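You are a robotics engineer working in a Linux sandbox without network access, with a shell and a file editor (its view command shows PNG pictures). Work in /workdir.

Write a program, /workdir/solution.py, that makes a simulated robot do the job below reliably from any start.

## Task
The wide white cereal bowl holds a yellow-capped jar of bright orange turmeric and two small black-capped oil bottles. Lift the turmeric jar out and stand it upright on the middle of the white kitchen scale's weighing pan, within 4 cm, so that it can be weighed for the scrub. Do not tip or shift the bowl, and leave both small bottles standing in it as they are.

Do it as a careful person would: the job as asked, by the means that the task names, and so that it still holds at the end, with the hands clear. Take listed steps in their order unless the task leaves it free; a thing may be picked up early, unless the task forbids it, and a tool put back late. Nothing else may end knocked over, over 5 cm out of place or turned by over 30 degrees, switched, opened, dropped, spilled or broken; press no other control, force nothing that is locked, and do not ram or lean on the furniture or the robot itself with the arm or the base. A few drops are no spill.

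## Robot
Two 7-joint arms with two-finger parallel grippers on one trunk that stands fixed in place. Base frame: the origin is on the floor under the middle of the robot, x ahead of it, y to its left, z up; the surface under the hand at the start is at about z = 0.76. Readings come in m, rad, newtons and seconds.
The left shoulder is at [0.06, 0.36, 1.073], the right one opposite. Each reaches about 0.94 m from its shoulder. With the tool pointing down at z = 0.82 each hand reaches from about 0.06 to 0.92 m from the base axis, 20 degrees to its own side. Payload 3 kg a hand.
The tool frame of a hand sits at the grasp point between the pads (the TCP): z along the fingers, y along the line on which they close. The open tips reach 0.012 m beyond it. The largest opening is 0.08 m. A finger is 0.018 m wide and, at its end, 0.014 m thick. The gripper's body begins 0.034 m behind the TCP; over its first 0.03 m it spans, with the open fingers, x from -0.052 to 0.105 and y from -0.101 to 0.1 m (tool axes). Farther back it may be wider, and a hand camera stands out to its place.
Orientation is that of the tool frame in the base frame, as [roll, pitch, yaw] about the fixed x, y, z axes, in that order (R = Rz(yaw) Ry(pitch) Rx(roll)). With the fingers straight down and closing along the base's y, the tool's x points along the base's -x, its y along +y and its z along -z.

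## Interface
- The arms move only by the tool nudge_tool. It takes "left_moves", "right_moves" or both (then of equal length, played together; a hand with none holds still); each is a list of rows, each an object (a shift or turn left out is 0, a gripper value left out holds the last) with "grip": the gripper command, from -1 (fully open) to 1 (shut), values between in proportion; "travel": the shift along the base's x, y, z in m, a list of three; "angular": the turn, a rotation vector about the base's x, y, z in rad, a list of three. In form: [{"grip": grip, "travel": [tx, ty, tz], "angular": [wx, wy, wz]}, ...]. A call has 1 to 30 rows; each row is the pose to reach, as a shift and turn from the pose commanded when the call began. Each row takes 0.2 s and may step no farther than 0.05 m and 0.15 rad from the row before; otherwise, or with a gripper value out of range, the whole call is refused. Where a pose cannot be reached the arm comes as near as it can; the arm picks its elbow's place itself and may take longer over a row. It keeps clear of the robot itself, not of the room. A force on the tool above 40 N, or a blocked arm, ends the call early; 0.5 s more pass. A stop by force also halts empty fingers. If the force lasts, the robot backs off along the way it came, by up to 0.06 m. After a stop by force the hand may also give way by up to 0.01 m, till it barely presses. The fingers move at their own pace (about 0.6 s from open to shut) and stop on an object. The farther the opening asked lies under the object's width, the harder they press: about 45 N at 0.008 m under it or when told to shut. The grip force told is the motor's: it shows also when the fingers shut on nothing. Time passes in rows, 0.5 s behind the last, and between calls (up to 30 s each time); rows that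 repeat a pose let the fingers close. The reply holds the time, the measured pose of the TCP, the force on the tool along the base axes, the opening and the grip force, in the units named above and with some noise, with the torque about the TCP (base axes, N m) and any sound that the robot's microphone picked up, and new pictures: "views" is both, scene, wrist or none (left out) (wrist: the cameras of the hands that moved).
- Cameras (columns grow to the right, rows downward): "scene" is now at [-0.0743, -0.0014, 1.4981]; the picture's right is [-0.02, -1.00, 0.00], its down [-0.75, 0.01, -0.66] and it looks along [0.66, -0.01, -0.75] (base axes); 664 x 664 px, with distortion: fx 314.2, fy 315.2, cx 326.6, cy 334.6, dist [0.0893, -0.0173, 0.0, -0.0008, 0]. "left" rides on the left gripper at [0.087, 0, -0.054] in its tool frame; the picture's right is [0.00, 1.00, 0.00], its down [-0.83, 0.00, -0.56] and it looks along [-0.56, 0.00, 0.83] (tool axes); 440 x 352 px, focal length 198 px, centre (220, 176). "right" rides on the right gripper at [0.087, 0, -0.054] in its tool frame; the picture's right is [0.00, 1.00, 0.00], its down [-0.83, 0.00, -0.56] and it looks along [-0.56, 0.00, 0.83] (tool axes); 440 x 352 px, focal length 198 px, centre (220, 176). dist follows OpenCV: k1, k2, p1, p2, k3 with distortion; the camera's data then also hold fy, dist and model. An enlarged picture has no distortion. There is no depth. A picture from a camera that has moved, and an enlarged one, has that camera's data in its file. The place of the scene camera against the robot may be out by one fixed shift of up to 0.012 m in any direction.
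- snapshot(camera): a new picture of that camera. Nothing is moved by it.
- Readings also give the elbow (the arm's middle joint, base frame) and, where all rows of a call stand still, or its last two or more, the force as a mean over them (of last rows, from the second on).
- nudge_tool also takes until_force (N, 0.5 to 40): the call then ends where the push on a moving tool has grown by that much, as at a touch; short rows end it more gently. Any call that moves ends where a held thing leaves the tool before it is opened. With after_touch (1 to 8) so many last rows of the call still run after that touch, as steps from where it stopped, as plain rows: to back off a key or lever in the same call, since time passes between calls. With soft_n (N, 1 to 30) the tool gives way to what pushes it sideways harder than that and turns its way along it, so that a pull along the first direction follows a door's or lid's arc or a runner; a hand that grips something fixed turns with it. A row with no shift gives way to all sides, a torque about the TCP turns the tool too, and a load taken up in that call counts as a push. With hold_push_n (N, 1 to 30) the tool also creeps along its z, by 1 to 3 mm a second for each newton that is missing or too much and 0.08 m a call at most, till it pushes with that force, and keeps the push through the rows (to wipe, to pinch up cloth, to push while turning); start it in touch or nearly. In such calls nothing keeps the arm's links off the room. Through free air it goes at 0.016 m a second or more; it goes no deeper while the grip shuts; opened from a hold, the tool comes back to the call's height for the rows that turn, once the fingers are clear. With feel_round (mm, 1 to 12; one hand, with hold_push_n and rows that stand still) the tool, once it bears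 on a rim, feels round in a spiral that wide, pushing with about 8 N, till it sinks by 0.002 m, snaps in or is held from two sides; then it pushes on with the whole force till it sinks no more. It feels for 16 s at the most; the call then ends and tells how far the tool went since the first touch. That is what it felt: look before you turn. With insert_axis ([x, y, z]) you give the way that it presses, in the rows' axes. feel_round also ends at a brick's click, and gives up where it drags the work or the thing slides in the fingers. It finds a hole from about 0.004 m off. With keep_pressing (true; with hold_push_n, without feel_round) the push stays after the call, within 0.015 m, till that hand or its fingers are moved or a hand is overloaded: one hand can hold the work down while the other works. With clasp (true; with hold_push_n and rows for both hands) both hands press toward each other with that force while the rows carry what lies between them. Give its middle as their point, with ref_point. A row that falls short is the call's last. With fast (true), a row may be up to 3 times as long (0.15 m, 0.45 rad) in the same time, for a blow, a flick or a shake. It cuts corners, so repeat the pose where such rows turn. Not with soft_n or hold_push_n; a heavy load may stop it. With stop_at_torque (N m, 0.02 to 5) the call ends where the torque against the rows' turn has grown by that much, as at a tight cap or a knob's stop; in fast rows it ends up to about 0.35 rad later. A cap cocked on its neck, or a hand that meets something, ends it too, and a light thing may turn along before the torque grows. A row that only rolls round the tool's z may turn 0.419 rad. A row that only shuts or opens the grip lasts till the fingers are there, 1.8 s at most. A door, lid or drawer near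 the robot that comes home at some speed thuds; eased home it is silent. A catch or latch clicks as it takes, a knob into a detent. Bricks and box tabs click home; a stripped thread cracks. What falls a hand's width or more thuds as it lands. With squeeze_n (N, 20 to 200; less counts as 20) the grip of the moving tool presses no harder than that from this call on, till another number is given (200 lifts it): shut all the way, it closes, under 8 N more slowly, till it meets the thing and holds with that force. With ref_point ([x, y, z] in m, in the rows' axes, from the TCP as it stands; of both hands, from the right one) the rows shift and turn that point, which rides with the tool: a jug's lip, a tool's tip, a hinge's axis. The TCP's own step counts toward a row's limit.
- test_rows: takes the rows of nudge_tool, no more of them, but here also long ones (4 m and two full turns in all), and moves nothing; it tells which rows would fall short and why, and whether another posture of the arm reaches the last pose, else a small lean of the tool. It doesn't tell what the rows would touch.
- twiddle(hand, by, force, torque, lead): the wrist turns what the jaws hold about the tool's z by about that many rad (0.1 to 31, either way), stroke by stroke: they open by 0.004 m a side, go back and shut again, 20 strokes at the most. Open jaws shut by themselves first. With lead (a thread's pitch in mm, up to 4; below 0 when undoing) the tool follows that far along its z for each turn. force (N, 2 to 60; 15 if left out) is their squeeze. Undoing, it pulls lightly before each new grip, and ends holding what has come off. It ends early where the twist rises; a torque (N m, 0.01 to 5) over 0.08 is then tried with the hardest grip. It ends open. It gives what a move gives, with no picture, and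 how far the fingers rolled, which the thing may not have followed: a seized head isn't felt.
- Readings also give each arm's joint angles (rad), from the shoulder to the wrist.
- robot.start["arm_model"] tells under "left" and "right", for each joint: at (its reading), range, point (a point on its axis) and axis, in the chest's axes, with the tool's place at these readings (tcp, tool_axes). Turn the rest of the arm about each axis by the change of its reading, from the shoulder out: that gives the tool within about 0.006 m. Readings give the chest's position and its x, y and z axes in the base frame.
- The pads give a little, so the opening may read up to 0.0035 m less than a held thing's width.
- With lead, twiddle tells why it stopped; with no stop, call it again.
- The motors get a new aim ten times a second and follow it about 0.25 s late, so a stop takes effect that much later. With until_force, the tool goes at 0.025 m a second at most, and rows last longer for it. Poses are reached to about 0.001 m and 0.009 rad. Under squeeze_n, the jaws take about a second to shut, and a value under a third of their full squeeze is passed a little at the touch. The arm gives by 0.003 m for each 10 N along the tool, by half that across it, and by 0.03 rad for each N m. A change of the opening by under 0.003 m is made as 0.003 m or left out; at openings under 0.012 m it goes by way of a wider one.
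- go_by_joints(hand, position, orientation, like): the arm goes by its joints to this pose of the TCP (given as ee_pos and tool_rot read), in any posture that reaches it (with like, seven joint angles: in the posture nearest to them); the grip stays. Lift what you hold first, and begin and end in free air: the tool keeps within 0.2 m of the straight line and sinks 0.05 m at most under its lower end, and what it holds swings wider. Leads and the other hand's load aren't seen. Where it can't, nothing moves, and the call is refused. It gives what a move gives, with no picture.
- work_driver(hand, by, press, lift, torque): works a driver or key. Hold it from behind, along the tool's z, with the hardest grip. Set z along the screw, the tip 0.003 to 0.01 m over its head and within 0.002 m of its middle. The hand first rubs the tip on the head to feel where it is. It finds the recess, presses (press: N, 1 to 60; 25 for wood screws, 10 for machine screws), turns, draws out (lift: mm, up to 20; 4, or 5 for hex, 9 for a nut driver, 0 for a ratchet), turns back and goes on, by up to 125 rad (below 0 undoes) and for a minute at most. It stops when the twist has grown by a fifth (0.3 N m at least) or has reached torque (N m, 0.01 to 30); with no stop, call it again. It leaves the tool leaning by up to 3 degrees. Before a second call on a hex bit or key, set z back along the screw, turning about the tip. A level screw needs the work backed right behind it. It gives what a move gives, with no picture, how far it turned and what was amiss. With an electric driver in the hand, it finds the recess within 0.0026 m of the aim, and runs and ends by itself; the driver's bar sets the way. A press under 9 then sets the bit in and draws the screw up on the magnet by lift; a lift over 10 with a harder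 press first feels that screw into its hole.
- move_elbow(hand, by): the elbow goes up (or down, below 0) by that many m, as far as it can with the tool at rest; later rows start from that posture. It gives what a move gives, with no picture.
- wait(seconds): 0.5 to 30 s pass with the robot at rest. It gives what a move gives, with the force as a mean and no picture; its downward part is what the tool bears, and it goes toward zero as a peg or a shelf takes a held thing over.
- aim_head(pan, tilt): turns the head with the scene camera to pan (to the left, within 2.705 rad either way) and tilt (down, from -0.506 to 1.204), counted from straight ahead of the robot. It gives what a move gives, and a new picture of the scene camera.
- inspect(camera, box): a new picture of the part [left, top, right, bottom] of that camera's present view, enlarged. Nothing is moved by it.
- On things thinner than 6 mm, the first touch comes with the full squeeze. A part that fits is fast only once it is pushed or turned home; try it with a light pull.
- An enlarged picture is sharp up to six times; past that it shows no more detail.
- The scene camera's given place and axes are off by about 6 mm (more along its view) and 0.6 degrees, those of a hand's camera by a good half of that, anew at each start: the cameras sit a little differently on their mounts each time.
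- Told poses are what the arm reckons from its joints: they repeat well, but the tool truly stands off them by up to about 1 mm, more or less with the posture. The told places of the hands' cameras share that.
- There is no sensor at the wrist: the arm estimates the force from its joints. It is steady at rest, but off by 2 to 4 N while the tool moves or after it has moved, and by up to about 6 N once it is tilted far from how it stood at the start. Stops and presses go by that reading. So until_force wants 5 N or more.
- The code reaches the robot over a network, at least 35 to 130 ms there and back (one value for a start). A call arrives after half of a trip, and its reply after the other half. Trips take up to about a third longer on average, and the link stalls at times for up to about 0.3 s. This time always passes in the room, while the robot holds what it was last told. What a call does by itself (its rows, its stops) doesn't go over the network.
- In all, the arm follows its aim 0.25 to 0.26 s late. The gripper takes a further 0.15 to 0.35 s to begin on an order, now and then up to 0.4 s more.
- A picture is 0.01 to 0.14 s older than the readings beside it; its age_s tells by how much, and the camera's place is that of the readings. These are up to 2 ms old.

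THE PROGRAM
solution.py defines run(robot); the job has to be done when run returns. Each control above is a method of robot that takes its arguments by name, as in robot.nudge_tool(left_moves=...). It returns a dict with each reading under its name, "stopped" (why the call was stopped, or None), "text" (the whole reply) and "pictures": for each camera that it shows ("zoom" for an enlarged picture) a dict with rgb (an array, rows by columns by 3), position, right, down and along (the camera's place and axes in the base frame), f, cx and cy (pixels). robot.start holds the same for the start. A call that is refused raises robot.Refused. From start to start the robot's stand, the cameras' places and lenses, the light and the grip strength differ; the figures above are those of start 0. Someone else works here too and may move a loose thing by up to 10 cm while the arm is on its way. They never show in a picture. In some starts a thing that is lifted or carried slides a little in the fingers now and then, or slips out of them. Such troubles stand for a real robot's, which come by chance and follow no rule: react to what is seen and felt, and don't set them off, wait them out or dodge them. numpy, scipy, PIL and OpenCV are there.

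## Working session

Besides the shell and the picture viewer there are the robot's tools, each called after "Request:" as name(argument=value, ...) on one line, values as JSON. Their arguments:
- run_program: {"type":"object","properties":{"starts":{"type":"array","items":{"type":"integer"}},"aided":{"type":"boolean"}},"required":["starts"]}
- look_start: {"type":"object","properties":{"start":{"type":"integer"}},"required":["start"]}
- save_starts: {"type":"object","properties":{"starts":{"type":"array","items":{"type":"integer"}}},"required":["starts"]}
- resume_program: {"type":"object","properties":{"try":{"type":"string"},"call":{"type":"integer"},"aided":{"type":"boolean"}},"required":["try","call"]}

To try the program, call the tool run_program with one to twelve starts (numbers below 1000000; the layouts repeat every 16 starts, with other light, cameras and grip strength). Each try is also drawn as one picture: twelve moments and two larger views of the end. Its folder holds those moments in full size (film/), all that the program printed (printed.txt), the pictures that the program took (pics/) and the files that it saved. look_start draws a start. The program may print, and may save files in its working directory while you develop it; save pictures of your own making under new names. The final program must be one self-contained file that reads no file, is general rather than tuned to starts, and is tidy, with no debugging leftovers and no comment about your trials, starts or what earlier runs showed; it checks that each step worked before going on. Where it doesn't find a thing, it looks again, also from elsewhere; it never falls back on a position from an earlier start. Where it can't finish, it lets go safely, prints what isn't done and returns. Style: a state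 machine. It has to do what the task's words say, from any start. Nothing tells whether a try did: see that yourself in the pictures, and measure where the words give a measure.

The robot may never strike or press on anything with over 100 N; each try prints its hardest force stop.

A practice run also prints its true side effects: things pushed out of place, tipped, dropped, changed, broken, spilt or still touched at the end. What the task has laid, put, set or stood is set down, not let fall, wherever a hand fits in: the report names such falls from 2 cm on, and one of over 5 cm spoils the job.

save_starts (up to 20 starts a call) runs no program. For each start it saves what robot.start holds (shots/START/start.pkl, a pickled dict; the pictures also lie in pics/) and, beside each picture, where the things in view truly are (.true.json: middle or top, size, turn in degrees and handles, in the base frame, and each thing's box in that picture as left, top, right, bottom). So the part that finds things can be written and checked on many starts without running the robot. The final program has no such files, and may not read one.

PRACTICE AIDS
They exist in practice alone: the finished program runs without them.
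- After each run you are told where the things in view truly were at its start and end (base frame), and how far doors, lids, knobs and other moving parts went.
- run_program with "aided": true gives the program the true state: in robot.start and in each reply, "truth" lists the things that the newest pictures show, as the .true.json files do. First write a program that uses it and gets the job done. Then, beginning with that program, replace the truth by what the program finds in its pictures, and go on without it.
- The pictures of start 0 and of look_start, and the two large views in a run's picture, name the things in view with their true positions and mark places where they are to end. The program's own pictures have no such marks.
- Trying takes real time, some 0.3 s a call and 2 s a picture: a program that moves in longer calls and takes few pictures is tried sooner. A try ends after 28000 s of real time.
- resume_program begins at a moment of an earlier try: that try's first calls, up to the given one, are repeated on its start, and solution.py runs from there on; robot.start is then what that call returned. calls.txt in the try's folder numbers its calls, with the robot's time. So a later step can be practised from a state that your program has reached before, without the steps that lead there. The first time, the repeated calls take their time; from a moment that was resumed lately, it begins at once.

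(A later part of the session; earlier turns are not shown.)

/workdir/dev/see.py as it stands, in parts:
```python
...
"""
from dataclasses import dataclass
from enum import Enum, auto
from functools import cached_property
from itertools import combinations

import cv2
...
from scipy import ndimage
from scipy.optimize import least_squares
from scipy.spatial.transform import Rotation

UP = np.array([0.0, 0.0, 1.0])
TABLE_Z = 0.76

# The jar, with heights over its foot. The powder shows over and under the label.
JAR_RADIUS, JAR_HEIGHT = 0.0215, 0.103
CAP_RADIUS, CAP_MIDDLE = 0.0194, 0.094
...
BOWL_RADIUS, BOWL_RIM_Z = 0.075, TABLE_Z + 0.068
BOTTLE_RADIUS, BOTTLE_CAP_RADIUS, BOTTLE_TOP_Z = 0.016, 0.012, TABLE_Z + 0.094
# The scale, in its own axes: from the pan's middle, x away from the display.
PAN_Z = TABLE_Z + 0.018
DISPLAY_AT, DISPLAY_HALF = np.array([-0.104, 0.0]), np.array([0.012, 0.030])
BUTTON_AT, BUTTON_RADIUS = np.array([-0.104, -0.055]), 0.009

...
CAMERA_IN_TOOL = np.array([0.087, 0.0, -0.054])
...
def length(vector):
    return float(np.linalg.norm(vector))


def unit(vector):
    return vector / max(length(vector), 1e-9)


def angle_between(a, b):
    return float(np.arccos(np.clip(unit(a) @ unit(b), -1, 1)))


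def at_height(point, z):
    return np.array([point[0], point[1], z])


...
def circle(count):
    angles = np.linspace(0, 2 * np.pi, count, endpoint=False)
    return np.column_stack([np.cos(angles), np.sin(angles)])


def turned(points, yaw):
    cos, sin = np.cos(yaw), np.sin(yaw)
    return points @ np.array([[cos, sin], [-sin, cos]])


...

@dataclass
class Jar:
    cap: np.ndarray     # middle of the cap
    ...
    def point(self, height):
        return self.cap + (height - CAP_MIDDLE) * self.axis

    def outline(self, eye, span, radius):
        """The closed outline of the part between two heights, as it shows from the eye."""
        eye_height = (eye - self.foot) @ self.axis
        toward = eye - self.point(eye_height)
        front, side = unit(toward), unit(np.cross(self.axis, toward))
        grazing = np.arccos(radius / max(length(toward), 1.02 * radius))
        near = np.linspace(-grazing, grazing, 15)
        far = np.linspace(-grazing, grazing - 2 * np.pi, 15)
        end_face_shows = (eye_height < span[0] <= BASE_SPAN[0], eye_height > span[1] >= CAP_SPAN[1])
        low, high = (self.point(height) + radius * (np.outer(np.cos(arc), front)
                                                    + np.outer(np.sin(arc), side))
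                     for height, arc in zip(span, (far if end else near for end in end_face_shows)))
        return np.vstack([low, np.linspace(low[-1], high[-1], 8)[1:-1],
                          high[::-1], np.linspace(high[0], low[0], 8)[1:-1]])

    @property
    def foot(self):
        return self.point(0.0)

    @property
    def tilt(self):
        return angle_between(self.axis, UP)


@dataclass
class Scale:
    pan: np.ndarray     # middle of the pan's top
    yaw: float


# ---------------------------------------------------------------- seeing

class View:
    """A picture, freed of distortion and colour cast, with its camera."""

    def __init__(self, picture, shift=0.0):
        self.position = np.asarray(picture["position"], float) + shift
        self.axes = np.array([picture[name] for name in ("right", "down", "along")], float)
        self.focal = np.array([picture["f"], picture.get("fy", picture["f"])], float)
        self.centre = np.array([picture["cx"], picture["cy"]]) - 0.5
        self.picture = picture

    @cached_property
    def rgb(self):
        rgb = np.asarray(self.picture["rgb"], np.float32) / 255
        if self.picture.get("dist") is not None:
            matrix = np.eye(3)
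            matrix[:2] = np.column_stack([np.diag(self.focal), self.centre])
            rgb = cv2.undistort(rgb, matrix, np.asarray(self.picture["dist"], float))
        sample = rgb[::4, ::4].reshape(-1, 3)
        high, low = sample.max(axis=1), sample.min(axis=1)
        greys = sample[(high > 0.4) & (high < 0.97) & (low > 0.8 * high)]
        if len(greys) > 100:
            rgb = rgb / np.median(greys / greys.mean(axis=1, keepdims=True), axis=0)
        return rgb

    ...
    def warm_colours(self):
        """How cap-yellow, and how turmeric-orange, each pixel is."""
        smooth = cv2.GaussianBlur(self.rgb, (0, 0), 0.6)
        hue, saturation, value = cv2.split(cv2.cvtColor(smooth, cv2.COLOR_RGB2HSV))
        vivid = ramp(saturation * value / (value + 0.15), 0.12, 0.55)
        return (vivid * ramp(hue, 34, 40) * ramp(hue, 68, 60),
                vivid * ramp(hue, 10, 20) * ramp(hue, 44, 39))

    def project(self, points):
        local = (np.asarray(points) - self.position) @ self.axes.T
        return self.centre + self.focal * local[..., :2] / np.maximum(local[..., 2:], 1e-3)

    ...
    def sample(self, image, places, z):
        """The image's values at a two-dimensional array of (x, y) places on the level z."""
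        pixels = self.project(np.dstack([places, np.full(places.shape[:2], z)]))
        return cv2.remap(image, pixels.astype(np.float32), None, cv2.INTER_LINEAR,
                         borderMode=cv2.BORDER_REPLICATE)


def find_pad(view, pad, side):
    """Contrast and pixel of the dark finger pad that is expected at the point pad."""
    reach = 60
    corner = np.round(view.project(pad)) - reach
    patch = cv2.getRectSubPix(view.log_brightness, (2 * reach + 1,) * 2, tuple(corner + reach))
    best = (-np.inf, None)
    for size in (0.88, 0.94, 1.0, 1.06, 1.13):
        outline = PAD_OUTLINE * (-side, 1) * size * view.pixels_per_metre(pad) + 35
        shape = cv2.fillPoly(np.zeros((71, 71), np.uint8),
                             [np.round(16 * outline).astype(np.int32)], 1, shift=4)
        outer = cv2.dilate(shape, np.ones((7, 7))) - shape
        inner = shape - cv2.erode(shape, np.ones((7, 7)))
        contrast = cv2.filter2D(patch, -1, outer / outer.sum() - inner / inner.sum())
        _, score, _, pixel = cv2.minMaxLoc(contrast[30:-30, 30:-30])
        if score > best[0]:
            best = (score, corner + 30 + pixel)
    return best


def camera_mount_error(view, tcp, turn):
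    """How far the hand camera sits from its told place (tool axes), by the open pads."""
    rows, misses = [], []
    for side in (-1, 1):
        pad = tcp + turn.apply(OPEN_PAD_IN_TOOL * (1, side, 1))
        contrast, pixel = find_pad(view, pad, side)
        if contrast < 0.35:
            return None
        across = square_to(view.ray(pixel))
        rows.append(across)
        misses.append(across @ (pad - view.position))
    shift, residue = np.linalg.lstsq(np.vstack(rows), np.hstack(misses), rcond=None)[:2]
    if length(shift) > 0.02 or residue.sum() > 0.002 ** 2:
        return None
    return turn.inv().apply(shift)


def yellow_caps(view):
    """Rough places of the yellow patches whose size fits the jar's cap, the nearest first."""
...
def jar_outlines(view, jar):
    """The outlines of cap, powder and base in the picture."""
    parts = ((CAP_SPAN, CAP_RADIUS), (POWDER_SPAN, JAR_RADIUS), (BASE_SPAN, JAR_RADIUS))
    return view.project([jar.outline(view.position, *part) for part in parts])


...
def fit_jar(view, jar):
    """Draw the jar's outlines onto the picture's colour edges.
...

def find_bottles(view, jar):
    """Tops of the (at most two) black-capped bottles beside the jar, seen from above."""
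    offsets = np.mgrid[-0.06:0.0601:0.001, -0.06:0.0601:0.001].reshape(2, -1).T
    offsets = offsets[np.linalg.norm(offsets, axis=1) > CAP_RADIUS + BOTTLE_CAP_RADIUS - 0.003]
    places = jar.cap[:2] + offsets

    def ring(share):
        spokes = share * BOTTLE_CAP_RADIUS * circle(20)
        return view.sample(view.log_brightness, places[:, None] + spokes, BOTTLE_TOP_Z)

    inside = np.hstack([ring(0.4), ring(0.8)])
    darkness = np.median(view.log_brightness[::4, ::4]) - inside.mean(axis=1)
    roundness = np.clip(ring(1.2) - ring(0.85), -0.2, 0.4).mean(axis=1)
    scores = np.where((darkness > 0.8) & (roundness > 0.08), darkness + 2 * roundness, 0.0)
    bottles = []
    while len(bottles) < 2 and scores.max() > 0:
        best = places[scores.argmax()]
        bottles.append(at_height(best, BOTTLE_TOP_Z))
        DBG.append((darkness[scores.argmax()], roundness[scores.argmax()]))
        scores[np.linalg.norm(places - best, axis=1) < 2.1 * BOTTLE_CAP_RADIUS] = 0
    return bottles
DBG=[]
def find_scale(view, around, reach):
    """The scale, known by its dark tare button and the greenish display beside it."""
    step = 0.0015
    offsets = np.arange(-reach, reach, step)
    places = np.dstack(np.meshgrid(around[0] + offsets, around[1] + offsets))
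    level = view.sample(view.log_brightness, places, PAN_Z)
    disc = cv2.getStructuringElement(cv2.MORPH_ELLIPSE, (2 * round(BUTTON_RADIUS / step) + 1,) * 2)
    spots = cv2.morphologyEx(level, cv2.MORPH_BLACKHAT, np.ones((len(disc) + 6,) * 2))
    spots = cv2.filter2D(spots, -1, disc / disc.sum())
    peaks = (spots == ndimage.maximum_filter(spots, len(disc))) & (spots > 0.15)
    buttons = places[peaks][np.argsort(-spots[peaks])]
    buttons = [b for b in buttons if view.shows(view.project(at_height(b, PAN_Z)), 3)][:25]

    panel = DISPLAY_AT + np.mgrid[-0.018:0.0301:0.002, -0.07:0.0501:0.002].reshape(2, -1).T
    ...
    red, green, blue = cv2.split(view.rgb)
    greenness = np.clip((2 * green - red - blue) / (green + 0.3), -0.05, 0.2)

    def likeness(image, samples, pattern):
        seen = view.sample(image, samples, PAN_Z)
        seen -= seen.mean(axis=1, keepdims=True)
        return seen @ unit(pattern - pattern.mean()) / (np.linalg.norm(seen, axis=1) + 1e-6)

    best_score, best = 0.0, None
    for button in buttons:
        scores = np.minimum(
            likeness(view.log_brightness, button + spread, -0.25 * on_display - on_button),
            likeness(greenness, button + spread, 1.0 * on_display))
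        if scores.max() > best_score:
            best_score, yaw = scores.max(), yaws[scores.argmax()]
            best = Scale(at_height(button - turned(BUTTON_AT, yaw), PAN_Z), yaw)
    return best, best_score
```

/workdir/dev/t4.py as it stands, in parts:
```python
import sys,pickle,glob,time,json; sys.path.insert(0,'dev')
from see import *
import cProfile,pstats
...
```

```bash
cd /workdir; python3 - <<'E'
s=open('dev/see.py').read()
def cut(s,a,b,new):
    i=s.index(a); j=s.index(b,i) if b else len(s); return s[:i]+new+s[j:]
s=s.replace("        DBG.append((darkness[scores.argmax()], roundness[scores.argmax()]))\n","").replace("DBG=[]\n","\n").replace("from itertools import combinations\n","").replace("from scipy.optimize import least_squares\n","")
s=s.replace("from dataclasses","from collections import Counter\nfrom dataclasses")
s=cut(s,'        pixels = self.project(np.dstack','\n\ndef find_pad','''        to_level = np.column_stack([np.eye(3)[:, :2], z * UP - self.position])
        pixels = cv2.perspectiveTransform(places.astype(np.float32),
                                          self.lens @ self.axes @ to_level)
        return cv2.remap(image, pixels, None, cv2.INTER_LINEAR, borderMode=cv2.BORDER_REPLICATE)
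''')
s=s.replace('''        self.picture = picture
''','''        self.lens = np.vstack([np.column_stack([np.diag(self.focal), self.centre]), UP])
        self.picture = picture
''').replace('''            matrix = np.eye(3)
            matrix[:2] = np.column_stack([np.diag(self.focal), self.centre])
''','').replace('undistort(rgb, matrix,','undistort(rgb, self.lens,')
s=s.replace('''def turned(''','''def grid(reach, step):
    """A square array of (x, y) offsets."""
    ticks = np.arange(-reach, reach + step / 2, step)
    return np.dstack(np.meshgrid(ticks, ticks))


def turned(''')
s=s.replace("np.mgrid[-0.06:0.0601:0.001, -0.06:0.0601:0.001].reshape(2, -1).T","grid(0.06, 0.001).reshape(-1, 2)")
s=s.replace('''    offsets = np.arange(-reach, reach, step)
    places = np.dstack(np.meshgrid(around[0] + offsets, around[1] + offsets))
''','''    places = around[:2] + grid(reach, step)
''').replace("best_score, best = 0.0, None","best_score, best = 0.58, None").replace("return best, best_score","return best")
s=cut(s,'def find_bottles','    def ring(share)','''def find_jar(view):
    """The jar, standing, leaning or lying: a yellow cap with orange powder next to it."""
    axes = [UP] + [unit(at_height(way, rise)) for rise in (0.0, 1.0) for way in circle(8)]
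    for place in filter(in_work_area, yellow_caps(view)):
        def powder_share(axis):
            pixels = jar_outlines(view, Jar(place, axis))[1]
            pixels = (0.8 * pixels + 0.2 * pixels.mean(axis=0)).astype(np.float32)
            return cv2.remap(view.warm_colours[1], pixels[None], None, cv2.INTER_LINEAR).mean()

        guesses = [UP] + sorted(axes[1:], key=powder_share)[-4:]
        fits = [fit_jar(view, Jar(place, axis)) for axis in guesses]
        fits = [(jar, support) for jar, support in fits if support[0] > 0.6 and jar.rests()]
        if fits:
            return max(fits, key=lambda fit: fit[1].sum())[0]
    return None


def find_bowl(view, around):
    """The middle of the bowl's rim, which is brighter than the bowl's inside all round."""
    places = around[:2] + grid(0.14, 0.002).reshape(-1, 2)
    rim, inside = (view.sample(view.log_brightness, places[:, None] + radius * circle(32),
                               BOWL_RIM_Z) for radius in (BOWL_RADIUS - 0.001, BOWL_RADIUS - 0.009))
    scores = np.clip(rim - inside, -0.1, 0.15).mean(axis=1)
    return at_height(places[scores.argmax()], BOWL_RIM_Z) if scores.max() > 0.1 else None


def find_bottles(view, bowl):
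    """Tops of the (at most two) black-capped bottles that stand in the bowl, from above."""
    places = bowl[:2] + grid(0.045, 0.001).reshape(-1, 2)

''')
s=s.replace('''    @property
    def tilt(self):
        return angle_between(self.axis, UP)
''','''    @property
    def tilt(self):
        return angle_between(self.axis, UP)

    @property
    def lowest(self):
        return min(self.foot[2], self.point(JAR_HEIGHT)[2]) - JAR_RADIUS * np.sin(self.tilt)

    def rests(self):
        """Whether it is at a height at which the table, the bowl or the scale bears it."""
        return TABLE_Z - 0.02 < self.lowest < PAN_Z + 0.025
''')
s=s.replace('''@dataclass
class Jar:''','''def in_work_area(point):
    return point[0] > 0.2 and length((point - SHOULDER)[:2]) < 0.95 and point[2] < TABLE_Z + 0.25


@dataclass
class Pose:
    place: np.ndarray
    turn: Rotation

    def apply(self, points):
        return self.place + self.turn.apply(points)

    def inverse(self):
        return Pose(-self.turn.inv().apply(self.place), self.turn.inv())

    def shifted(self, shift):
        return Pose(self.place + shift, self.turn)

    def backed(self, distance):
        return Pose(self.apply(-distance * UP), self.turn)


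@dataclass
class Jar:''')
s=s.replace('''    def outline(self''','''    def carried(self, pose):
        return Jar(pose.apply(self.cap), pose.turn.apply(self.axis))

    def outline(self''')
s=s.replace("TABLE_Z = 0.76\n","TABLE_Z = 0.76\nSHOULDER = np.array([0.06, -0.36, 1.073])\n")
s=s.replace("def camera_mount_error(view, tcp, turn):","def camera_mount_error(view, tool):").replace("tcp + turn.apply(OPEN","tool.apply(OPEN").replace("return turn.inv().apply(shift)","return tool.turn.inv().apply(shift)")
open('dev/see.py','w').write(s)
E
cat > dev/act.py <<'E'


# ---------------------------------------------------------------- moving

FULL_OPENING, GRASP_OPENING = 0.08, 0.066
TOUCH_FORCE = 6
POINTING_DOWN = Rotation.from_euler("y", np.pi)
WRIST_MIDDLE, WRIST_SPAN = np.radians(50), np.radians(152)


def bearing(place):
    """The direction in which the right arm reaches to this place."""
    return np.arctan2(place[1] - SHOULDER[1], place[0] - SHOULDER[0])


def pointing_down(yaw):
    return Rotation.from_rotvec(yaw * UP) * POINTING_DOWN


def swing(start, end):
    """The least turn that takes one direction into another."""
    return Rotation.from_rotvec(unit(np.cross(start, end)) * angle_between(start, end))


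def lean_and_yaw(pose):
    """The tool's lean, as a rotation vector, and its yaw, counted within the wrist's range."""
    lean = swing(-UP, pose.turn.apply(UP))
    yaw = (lean.inv() * pose.turn * POINTING_DOWN.inv()).as_rotvec()[2]
    middle = bearing(pose.place) + WRIST_MIDDLE
    return lean.as_rotvec(), middle + (yaw - middle + np.pi) % (2 * np.pi) - np.pi


def poses_between(start, end, speed):
    """Poses 0.2 s apart from start to end; the wrist turns the way that is open to it."""
    first, last = (np.hstack([pose.place, *lean_and_yaw(pose)]) for pose in (start, end))
    way = last - first
    count = int(max(length(way[:3]) / (0.2 * speed), (length(way[3:6]) + abs(way[6])) / 0.14)) + 1
    return [Pose(row[:3], Rotation.from_rotvec(row[3:6]) * pointing_down(row[6]))
            for row in np.linspace(first, last, count + 1)[1:]]


def grip_for(opening):
    return float(np.clip(1 - 2 * opening / FULL_OPENING, -1, 1))


class Hand:
    """One of the robot's hands, with its latest readings and its camera."""

    def __init__(self, robot, side):
        self.robot, self.side = robot, side
        self.reply = robot.start
        self.mount_error = np.zeros(3)

    @property
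    def pose(self):
        return Pose(np.array(self.reply[f"{self.side}_ee_pos"]),
                    Rotation.from_euler("xyz", self.reply[f"{self.side}_tool_rot"]))

    @property
    def opening(self):
        return self.reply[f"{self.side}_width"]

    @property
    def holds_jar(self):
        return 0.03 < self.opening < 0.05 and self.reply[f"{self.side}_grasp_force"] > 5

    def view(self):
        pictures = self.reply.get("pictures") or {}
        if self.side not in pictures:
            pictures = self.robot.snapshot(camera=self.side)["pictures"]
        return View(pictures[self.side], self.pose.turn.apply(self.mount_error))

    def rows(self, poses):
        start = self.pose
        return [{"travel": (pose.place - start.place).tolist(),
                 "angular": (pose.turn * start.turn.inv()).as_rotvec().tolist()} for pose in poses]

    def play(self, rows, **options):
        self.reply = self.robot.nudge_tool(**{f"{self.side}_moves": rows}, **options)
        return not self.reply["stopped"]

    def follow(self, legs, **options):
        """Go through the (pose, speed) legs. Tells whether nothing stopped the hand."""
        poses = [self.pose]
        for end, speed in legs:
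            poses += poses_between(poses[-1], end, speed)
        del poses[0]
        while poses:
            rows = self.rows(poses[:30])
            count = next((i for i, row in enumerate(rows) if length(row["angular"]) > 2.9), 30)
            if not self.play(rows[:count], **options):
                return False
            del poses[:count]
            if poses:
                poses[:1] = poses_between(self.pose, poses[0], 0.2)
        return True

    def go(self, pose, speed=0.2, **options):
        return self.follow([(pose, speed)], **options)

    def is_at(self, pose):
        return (length(self.pose.place - pose.place) < 0.005
                and (self.pose.turn * pose.turn.inv()).magnitude() < 0.06)

    def set_opening(self, *openings):
        self.play([{"grip": grip_for(opening)} for opening in openings])

    def let_go(self):
        """Open by degrees, so that the jar settles between the pads and clings to neither."""
        gaps = (0.002, 0.002, 0.002, 0.006, 0.006, 0.011, 0.011)
        self.set_opening(*(self.opening + gap for gap in gaps), GRASP_OPENING)


# ---------------------------------------------------------------- planning

LOOKING_HEIGHT = TABLE_Z + 0.30
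SIDEWAYS = np.radians(75)       # the tool's yaw from the bearing: its camera looks across the arm
STANDOFF = 0.06
HANG = JAR_HEIGHT + 0.015       # no held jar reaches lower under the TCP, however far it slides

# Ways to hold the jar, best first: the TCP's height on it, and the tool's bend from its axis.
HOLDS = ((0.075, 0.0), (0.092, 0.0), (0.092, np.radians(30)), (0.092, np.radians(55)))

FINGER_POINTS = np.array([(x, side * y, z) for side in (-1, 1) for x in (-0.009, 0.009)
                          for y in (0.021, 0.034, 0.047) for z in (0.012, -0.005, -0.02)])
BODY_POINTS = np.array([(x, y, z) for x in (-0.052, -0.01, 0.035)
                        for y in np.linspace(-0.1, 0.1, 11) for z in (-0.034, -0.07, -0.11)]
                       + [(x, y, -0.034) for x in (0.07, 0.105) for y in (-0.02, 0.02)])


def overhead(place):
    """The tool pose at which the hand camera looks down on this place."""
    turn = pointing_down(bearing(place) + SIDEWAYS) * Rotation.from_euler("y", np.radians(15))
    return Pose(at_height(within_reach(place, 0.70), LOOKING_HEIGHT) - turn.apply(CAMERA_IN_TOOL),
                turn)


def within_reach(place, reach):
    outward = at_height(place - SHOULDER, 0.0)
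    return place - max(0.0, length(outward) - reach) * unit(outward)


@dataclass
class Table:
    """What has been seen on the table."""
    scale: Scale = None
    bowl: np.ndarray = None
    bottles: tuple = ()

    def in_bowl(self, place, margin=0.0):
        return self.bowl is not None and length((place - self.bowl)[:2]) < BOWL_RADIUS + margin

    def clearance(self, points):
        """How near the points come to the table top, the scale, the bowl or a bottle."""
        flat, z = points[:, :2], points[:, 2]
        on_scale = turned(flat - self.scale.pan[:2], -self.scale.yaw) - SCALE_MIDDLE
        solids = [((np.abs(on_scale) - SCALE_HALF).max(axis=1), PAN_Z)]
        if self.bowl is not None:
            from_wall = np.linalg.norm(flat - self.bowl[:2], axis=1) - (BOWL_RADIUS - 0.004)
            solids.append((np.abs(from_wall) - 0.004, BOWL_RIM_Z))
        for top in self.bottles:
            distance = np.linalg.norm(flat - top[:2], axis=1)
            solids += [(distance - BOTTLE_CAP_RADIUS, top[2]),
                       (distance - BOTTLE_RADIUS, top[2] - 0.03)]
        return min((z - TABLE_Z).min(), *(np.maximum(beside, z - top).min() for beside, top in solids))

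    def grasps(self, jar):
        """The grasps on the jar that have room, best first."""
        axis = UP if jar.tilt < np.radians(12) else jar.axis
        hand_points = np.vstack([FINGER_POINTS, BODY_POINTS])
        ranked = []
        for rank, (height, bend) in enumerate(HOLDS):
            for roll in np.radians(np.arange(0, 360, 4)):
                turn = swing(UP, axis) * pointing_down(roll) * Rotation.from_euler("y", -bend)
                grasp = Pose(jar.point(height), turn)
                lean, yaw = lean_and_yaw(grasp)
                twist = abs(yaw - bearing(grasp.place) - WRIST_MIDDLE)
                if length(lean) > np.radians(50) or twist > WRIST_SPAN:
                    continue
                room = self.clearance(grasp.apply(hand_points))
                if room > 0.001:
                    merit = min(room, 0.012) - 0.004 * rank - 0.001 * twist - 0.01 * length(lean)
                    ranked.append((merit, grasp))
        return [grasp for _, grasp in sorted(ranked, key=lambda entry: -entry[0])]

    def way_out(self, grasp, start):
        """Legs that raise the jar clear of everything, slanting away from the bottles.

        A bottle that leans on the jar would catch on the jar's foot if that rose straight.
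        """
        beside = [top for top in self.bottles if length((top - grasp.place)[:2]) < 0.055]
        away = unit(sum((unit(at_height(grasp.place - top, 0.0)) for top in beside), np.zeros(3)))
        line = np.linspace(grasp.place + 0.022 * away, self.scale.pan, 40)
        over_bottle = any(length((top - place)[:2]) < 0.042 for top in self.bottles for place in line)
        height = (BOTTLE_TOP_Z if over_bottle else BOWL_RIM_Z) + HANG
        beyond = [place for place in line if self.in_bowl(place, JAR_RADIUS + 0.01)]
        legs = [(start.shifted(0.014 * away + 0.015 * UP), 0.04),
                (start.shifted(0.019 * away + 0.040 * UP), 0.07)]
        return legs + [(Pose(at_height(place, height), start.turn), 0.12)
                       for place in [line[0], *beyond[-1:]]]


def standing_pose(held, foot):
    """The tool pose that stands the jar (held: in tool axes) upright on this place."""
    turn = pointing_down(bearing(foot) + SIDEWAYS) * swing(held.axis, -UP)
    return Pose(foot - turn.apply(held.foot), turn)


# ---------------------------------------------------------------- the job

class State(Enum):
    MAKE_ROOM = auto()
    FIND_SCALE = auto()
    FIND_JAR = auto()
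    APPROACH = auto()
    GRASP = auto()
    LIFT = auto()
    CARRY = auto()
    AIM = auto()
    SET_DOWN = auto()
    RELEASE = auto()
    CHECK_BOWL = auto()
    DONE = auto()


class CannotFinish(Exception):
    pass


class Job:
    """Each state is the method of that name; it checks its work and gives the next state."""

    MOST_VISITS = 12

    def __init__(self, robot):
        self.robot = robot
        self.hand = Hand(robot, "right")
        self.table = Table()
        self.jar = None         # where it was last seen
        self.held = None        # how it sits in the hand, in tool axes
        self.planned_grasp = None
        self.regrasps = 0
        self.mount_errors = []
        self.faults = []

    def run(self):
        state, visits = State.MAKE_ROOM, Counter()
        try:
            while state is not State.DONE:
                visits[state] += 1
                if visits[state] > self.MOST_VISITS:
                    raise CannotFinish(f"the step {state.name} had to be repeated too often")
                state = getattr(self, state.name.lower())()
        except (CannotFinish, self.robot.Refused) as trouble:
            self.faults.append(f"the jar was not seen standing on the pan's middle: {trouble}")
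        try:
            self.clear_off()
        except self.robot.Refused as trouble:
            self.faults.append(f"the hand could not be drawn clear: {trouble}")
        for fault in self.faults:
            print("Not done:", fault)
        if not self.faults:
            print("Done: the turmeric jar stands on the middle of the scale's pan.")

    # Looking

    def look_down_on(self, place):
        """A view of the place from above; with open fingers it also trims the camera's place."""
        here = self.hand.pose
        safe = Pose(at_height(here.place, max(here.place[2], BOTTLE_TOP_Z + HANG)), here.turn)
        self.hand.follow([(safe, 0.15), (overhead(place), 0.2)])
        view = self.hand.view()
        if self.hand.opening > FULL_OPENING - 0.001:
            error = camera_mount_error(View(view.picture), self.hand.pose)
            if error is not None:
                self.mount_errors.append(error)
                self.hand.mount_error = np.median(self.mount_errors, axis=0)
        return View(view.picture, self.hand.pose.turn.apply(self.hand.mount_error))

    def other_views(self):
        for camera in ("left", "scene"):
            yield View(self.robot.snapshot(camera=camera)["pictures"][camera])

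    def places_to_try(self, known, hints_in):
        """Where a thing was last seen, where other cameras show it, then the whole work area."""
        if known is not None:
            yield known
        for view in self.other_views():
            yield from filter(in_work_area, hints_in(view))
        for x, y in ((0.45, -0.2), (0.7, -0.2), (0.65, 0.05), (0.42, 0.15)):
            yield np.array([x, y, TABLE_Z])

    def see_held_jar(self, view):
        """Measure how the jar sits in the hand. Tells whether the picture showed it."""
        tool = self.hand.pose
        guesses = [self.held.carried(Pose(slide * UP, Rotation.from_euler("y", pivot)))
                   for slide, pivot in ((0, 0), (0.012, 0), (0.026, 0), (0.005, -0.25), (0.005, 0.25))]
        jar, support = max((fit_jar(view, guess.carried(tool)) for guess in guesses),
                           key=lambda fit: fit[1].sum())
        held = jar.carried(tool.inverse())
        seen = support[0] > 0.4 and support[1] > 0.25 and abs(held.cap[1]) < 0.01
        if seen:
            self.jar, self.held = jar, held
        return seen

    # States

    def make_room(self):
        left = Hand(self.robot, "left")
        self.jar = find_jar(left.view())
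        aside = Pose(np.array([0.42, 0.58, TABLE_Z + 0.36]), pointing_down(np.radians(-55)))
        left.follow([(Pose(at_height(left.pose.place, aside.place[2]), left.pose.turn), 0.2),
                     (aside, 0.2)])
        if length(left.pose.place - aside.place) > 0.05:
            raise CannotFinish("the left hand could not get out of the way")
        self.hand.reply = left.reply
        return State.FIND_SCALE

    def find_scale(self):
        def hints_in(view):
            scale = find_scale(view, WORK_MIDDLE, 0.42)
            return [scale.pan] if scale else []

        scale = find_scale(self.hand.view(), WORK_MIDDLE, 0.42)
        places = self.places_to_try(self.table.scale and self.table.scale.pan, hints_in)
        while scale is None:
            place = next(places, None)
            if place is None:
                raise CannotFinish("the scale is nowhere to be seen")
            scale = find_scale(self.look_down_on(place), place, 0.3)
        self.table.scale = scale
        return State.CARRY if self.hand.holds_jar else State.FIND_JAR

    def find_jar(self):
        if self.hand.opening < FULL_OPENING - 0.001:
            self.hand.set_opening(FULL_OPENING)
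        for place in self.places_to_try(self.jar and self.jar.cap, yellow_caps):
            view = self.look_down_on(place)
            jar = find_jar(view)
            if jar:
                break
        else:
            raise CannotFinish("the jar is nowhere to be seen")
        self.jar = jar
        if length((jar.cap - place)[:2]) > 0.025:
            return State.FIND_JAR

        scale = find_scale(view, self.table.scale.pan, 0.25)
        self.table.scale = scale or self.table.scale
        if self.table.scale.bears(jar):
            return State.CHECK_BOWL if scale else State.FIND_SCALE
        bowl = find_bowl(view, jar.cap)
        if bowl is not None:
            self.table.bowl, self.table.bottles = bowl, find_bottles(view, bowl)
        return State.APPROACH

    def approach(self):
        grasps = self.table.grasps(self.jar)
        if not grasps:
            raise CannotFinish("there is no room for the fingers round the jar")
        grasp = grasps[0]
        standoff = grasp.backed(STANDOFF)
        above = Pose(at_height(standoff.place, BOTTLE_TOP_Z + 0.1), standoff.turn)
        self.hand.set_opening(GRASP_OPENING)
        if not self.hand.follow([(above, 0.2), (standoff, 0.1)]):
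            return State.FIND_JAR
        jar, support = fit_jar(self.hand.view(), self.jar)
        shift = jar.cap - self.jar.cap
        if support[0] < 0.6 or length(shift[:2]) > 0.008:
            return State.FIND_JAR
        self.jar, self.planned_grasp = jar, grasp.shifted(shift)
        return State.GRASP

    def grasp(self):
        if self.hand.go(self.planned_grasp, 0.05, until_force=TOUCH_FORCE):
            jar, support = fit_jar(self.hand.view(), self.jar)
            if (self.hand.is_at(self.planned_grasp) and support[0] > 0.4
                    and length(jar.cap - self.jar.cap) < 0.008):
                self.hand.set_opening(0.0)
                if self.hand.holds_jar:
                    self.held = jar.carried(self.hand.pose.inverse())
                    return State.LIFT
                self.hand.set_opening(GRASP_OPENING)
        self.hand.go(self.planned_grasp.backed(STANDOFF), 0.06)
        return State.FIND_JAR

    def lift(self):
        gripped = self.held
        self.hand.go(self.hand.pose.shifted(0.022 * UP), 0.04)
        if not self.hand.holds_jar:
            return self.jar_lost()
        self.see_held_jar(self.hand.view())
        if length(self.held.cap - gripped.cap) > 0.01 and self.regrasps < 3:
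            self.regrasps += 1
            self.hand.go(self.planned_grasp, 0.02, until_force=TOUCH_FORCE)
            return State.RELEASE
        return State.CARRY

    def carry(self):
        legs = []
        if self.planned_grasp:
            legs = self.table.way_out(self.planned_grasp, self.hand.pose)
            self.planned_grasp = None
        arrived = self.hand.follow(legs + [(self.over_pan(), 0.2)])
        if not self.hand.holds_jar:
            return self.jar_lost()
        return State.AIM if arrived else State.FIND_SCALE

    def aim(self):
        view = self.hand.view()
        self.see_held_jar(view)
        before = self.table.scale.pan
        scale = find_scale(view, before, 0.25)
        if scale is None:
            return State.FIND_SCALE
        self.table.scale = scale
        return State.CARRY if length(scale.pan - before) > 0.025 else State.SET_DOWN

    def set_down(self):
        standing = standing_pose(self.held, self.table.scale.pan)
        self.hand.go(standing.shifted(0.012 * UP), 0.06)
        if self.hand.holds_jar:
            self.hand.go(standing.shifted(-0.015 * UP), 0.02, until_force=TOUCH_FORCE)
        if not self.hand.holds_jar:
            return self.jar_lost()
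        touched = self.hand.reply["stopped"]
        self.see_held_jar(self.hand.view())
        jar = self.held.carried(self.hand.pose)
        if touched and jar.tilt < np.radians(8) and self.table.scale.bears(jar):
            return State.RELEASE
        return State.CARRY

    def release(self):
        self.jar = self.held.carried(self.hand.pose)
        self.hand.let_go()
        if self.hand.opening < GRASP_OPENING - 0.01:
            return State.RELEASE
        self.hand.go(self.hand.pose.backed(STANDOFF), 0.06)
        return State.FIND_JAR

    def check_bowl(self):
        before = self.table.bowl if self.table.bowl is not None else WORK_MIDDLE
        view = self.look_down_on(before)
        bowl = find_bowl(view, before)
        if bowl is None or len(find_bottles(view, bowl)) < 2:
            self.faults.append("the jar is on the pan, but the two bottles were not both "
                               "seen standing in the bowl")
        return State.DONE

    # Helpers of the states

    def over_pan(self):
        standing = standing_pose(self.held, self.table.scale.pan)
        return Pose(at_height(standing.place, max(PAN_Z + HANG, standing.place[2] + 0.02)),
                    standing.turn)

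    def jar_lost(self):
        self.jar = self.held.carried(self.hand.pose)
        self.hand.go(self.hand.pose.shifted(0.04 * UP), 0.1)
        return State.FIND_JAR

    def clear_off(self):
        """Set down what the hand still holds, and draw the hand back."""
        if self.hand.holds_jar:
            here = self.hand.pose
            self.hand.go(Pose(at_height(here.place, TABLE_Z), here.turn), 0.05,
                         until_force=TOUCH_FORCE)
            self.hand.let_go()
            self.hand.go(self.hand.pose.backed(STANDOFF), 0.06)
        here = self.hand.pose
        rest = Pose(np.array([0.45, -0.25, LOOKING_HEIGHT]), pointing_down(SIDEWAYS))
        self.hand.follow([(Pose(at_height(here.place, LOOKING_HEIGHT), here.turn), 0.15),
                          (rest, 0.2)])


def run(robot):
    Job(robot).run()
E
python3 - <<'E'
s=open('dev/see.py').read()
s=s.replace('''    yaw: float
''','''    yaw: float

    def bears(self, jar):
        """Whether the jar stands upright on the middle of the pan."""
        offset = jar.cap - self.pan - CAP_MIDDLE * UP
        return length(offset[:2]) < 0.025 and abs(offset[2]) < 0.012 and jar.tilt < np.radians(25)
''').replace("PAN_Z = TABLE_Z + 0.018\n","PAN_Z = TABLE_Z + 0.018\nSCALE_MIDDLE, SCALE_HALF = np.array([-0.018, 0.0]), np.array([0.11, 0.085])\n").replace("SHOULDER = np.array([0.06, -0.36, 1.073])\n","SHOULDER = np.array([0.06, -0.36, 1.073])\nWORK_MIDDLE = np.array([0.6, -0.05, TABLE_Z])\n")
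open('dev/main.py','w').write(s+open('dev/act.py').read())
E
rm dev/see.py dev/act.py; sed -i 's/from see import/from main import/' dev/t*.py
cat > dev/hook.py <<'E'


def run(robot, script=None):
    import pickle, time
    out=open('log.txt','w'); L=[('start',{},robot.start)]; prev={}
    np.set_printoptions(precision=3,suppress=True)
    def P(*a): print(*a,file=out); out.flush()
    def truth(r):
        for t in r.get('truth',[]):
            n=t['name']
            if n=='lid' or 'centre' not in t or 'button' in n: continue
            c=np.array(t['centre'])
            if n in prev and (length(c-prev[n][0])>0.0025 or abs(t.get('tilt',0)-prev[n][1])>2):
                if n=='turmeric jar': P('      true jar',c,'tilt',t['tilt'],'rel',c-r['right_ee_pos'] if 'right_ee_pos' in r else '')
                else: P('      MOVED',n,c-prev[n][0],'yaw',t.get('yaw'),'tilt',t.get('tilt'))
                prev.pop(n)
            prev.setdefault(n,(c,t.get('tilt',0)))
    truth(robot.start)
    class W:
        start=robot.start; Refused=robot.Refused
        def __getattr__(s,n):
            def f(**kw):
                r=getattr(robot,n)(**kw); L.append((n,kw,r))
                if n=='nudge_tool': P('  ',len(L)-1,r['time_s'],r['right_ee_pos'],r['right_width'],r['right_grasp_force'],(r['stopped'] or '')[:70],[l[:150] for l in r['text'].split('\n') if not l.startswith(('left_','right_','chest','time_s','head','stopped','right joints'))] or '')
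                else: P('  ',len(L)-1,n,kw.get('camera',''),r['text'][:300] if n=='test_rows' else '')
                truth(r); return r
            return f
    job=Job(W())
    for st in State:
        n=st.name.lower()
        if hasattr(job,n):
            def wrap(f,n):
                def g():
                    P(n.upper()); r=f()
                    if n in('find_jar','approach'): P('    jar',job.jar.cap,job.jar.axis,'bowl',job.table.bowl,*job.table.bottles,'mount',job.hand.mount_error)
                    if n in('grasp','lift','aim','set_down') and job.held: P('    held',job.held.cap,job.held.axis,'pan',job.table.scale.pan)
                    return r
                return g
            setattr(job,n,wrap(getattr(job,n),n))
    try:
        if 'prepare' in globals(): prepare(job)
        job.run()
    finally:
        P('END',job.faults); pickle.dump(L,open('log.pkl','wb'))
E
cat dev/main.py dev/hook.py > solution.py; python3 - <<'E'
import sys,pickle,time,json; sys.path.insert(0,'dev')
from main import *
np.set_printoptions(precision=3,suppress=True,linewidth=200)
for s in (0,4,7,10):
    r=pickle.load(open(f'runs/006_start{s}/log.pkl','rb'))[2]
    t=time.time(); v=View(r['pictures']['right']); j=find_jar(v); t1=time.time(); b=find_bowl(v,j.cap); B=find_bottles(v,b); t2=time.time()
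    T=Table(Scale(np.array([.74,-.17,.778]),0),b,B); g=T.grasps(j)[0]; t3=time.time(); find_scale(v,T.scale.pan,.25)
    print(j,b,B,g.place,np.degrees(lean_and_yaw(g)[1]),T.clearance(g.apply(FINGER_POINTS)),np.diff([t,t1,t2,t3,time.time()]))
E
```

```text
Jar(cap=array([0.531, 0.086, 0.867]), axis=array([-0.022, -0.035,  0.999])) [0.533 0.102 0.828] [array([0.509, 0.114, 0.854]), array([0.54 , 0.12 , 0.854])] [0.531 0.086 0.848] 99.99999999999999 0.010122388457079967 [0.101 0.058 0.064 0.151]
Jar(cap=array([0.48 , 0.137, 0.867]), axis=array([-0.012, -0.012,  1.   ])) [0.48  0.151 0.828] [array([0.457, 0.164, 0.854]), array([0.488, 0.171, 0.854])] [0.481 0.137 0.848] 104.0 0.010521043509026062 [0.098 0.052 0.066 0.115]
Jar(cap=array([0.48 , 0.136, 0.863]), axis=array([-0.055, -0.048,  0.997])) [0.482 0.148 0.828] [array([0.458, 0.162, 0.854]), array([0.487, 0.167, 0.854])] [0.481 0.137 0.844] 104.0 0.008080634591966507 [0.107 0.049 0.066 0.103]
Jar(cap=array([0.479, 0.138, 0.867]), axis=array([-0.011, -0.047,  0.999])) [0.479 0.154 0.828] [array([0.457, 0.165, 0.854]), array([0.487, 0.171, 0.854])] [0.479 0.139 0.848] 104.0 0.009039624673242635 [0.096 0.051 0.065 0.098]
```

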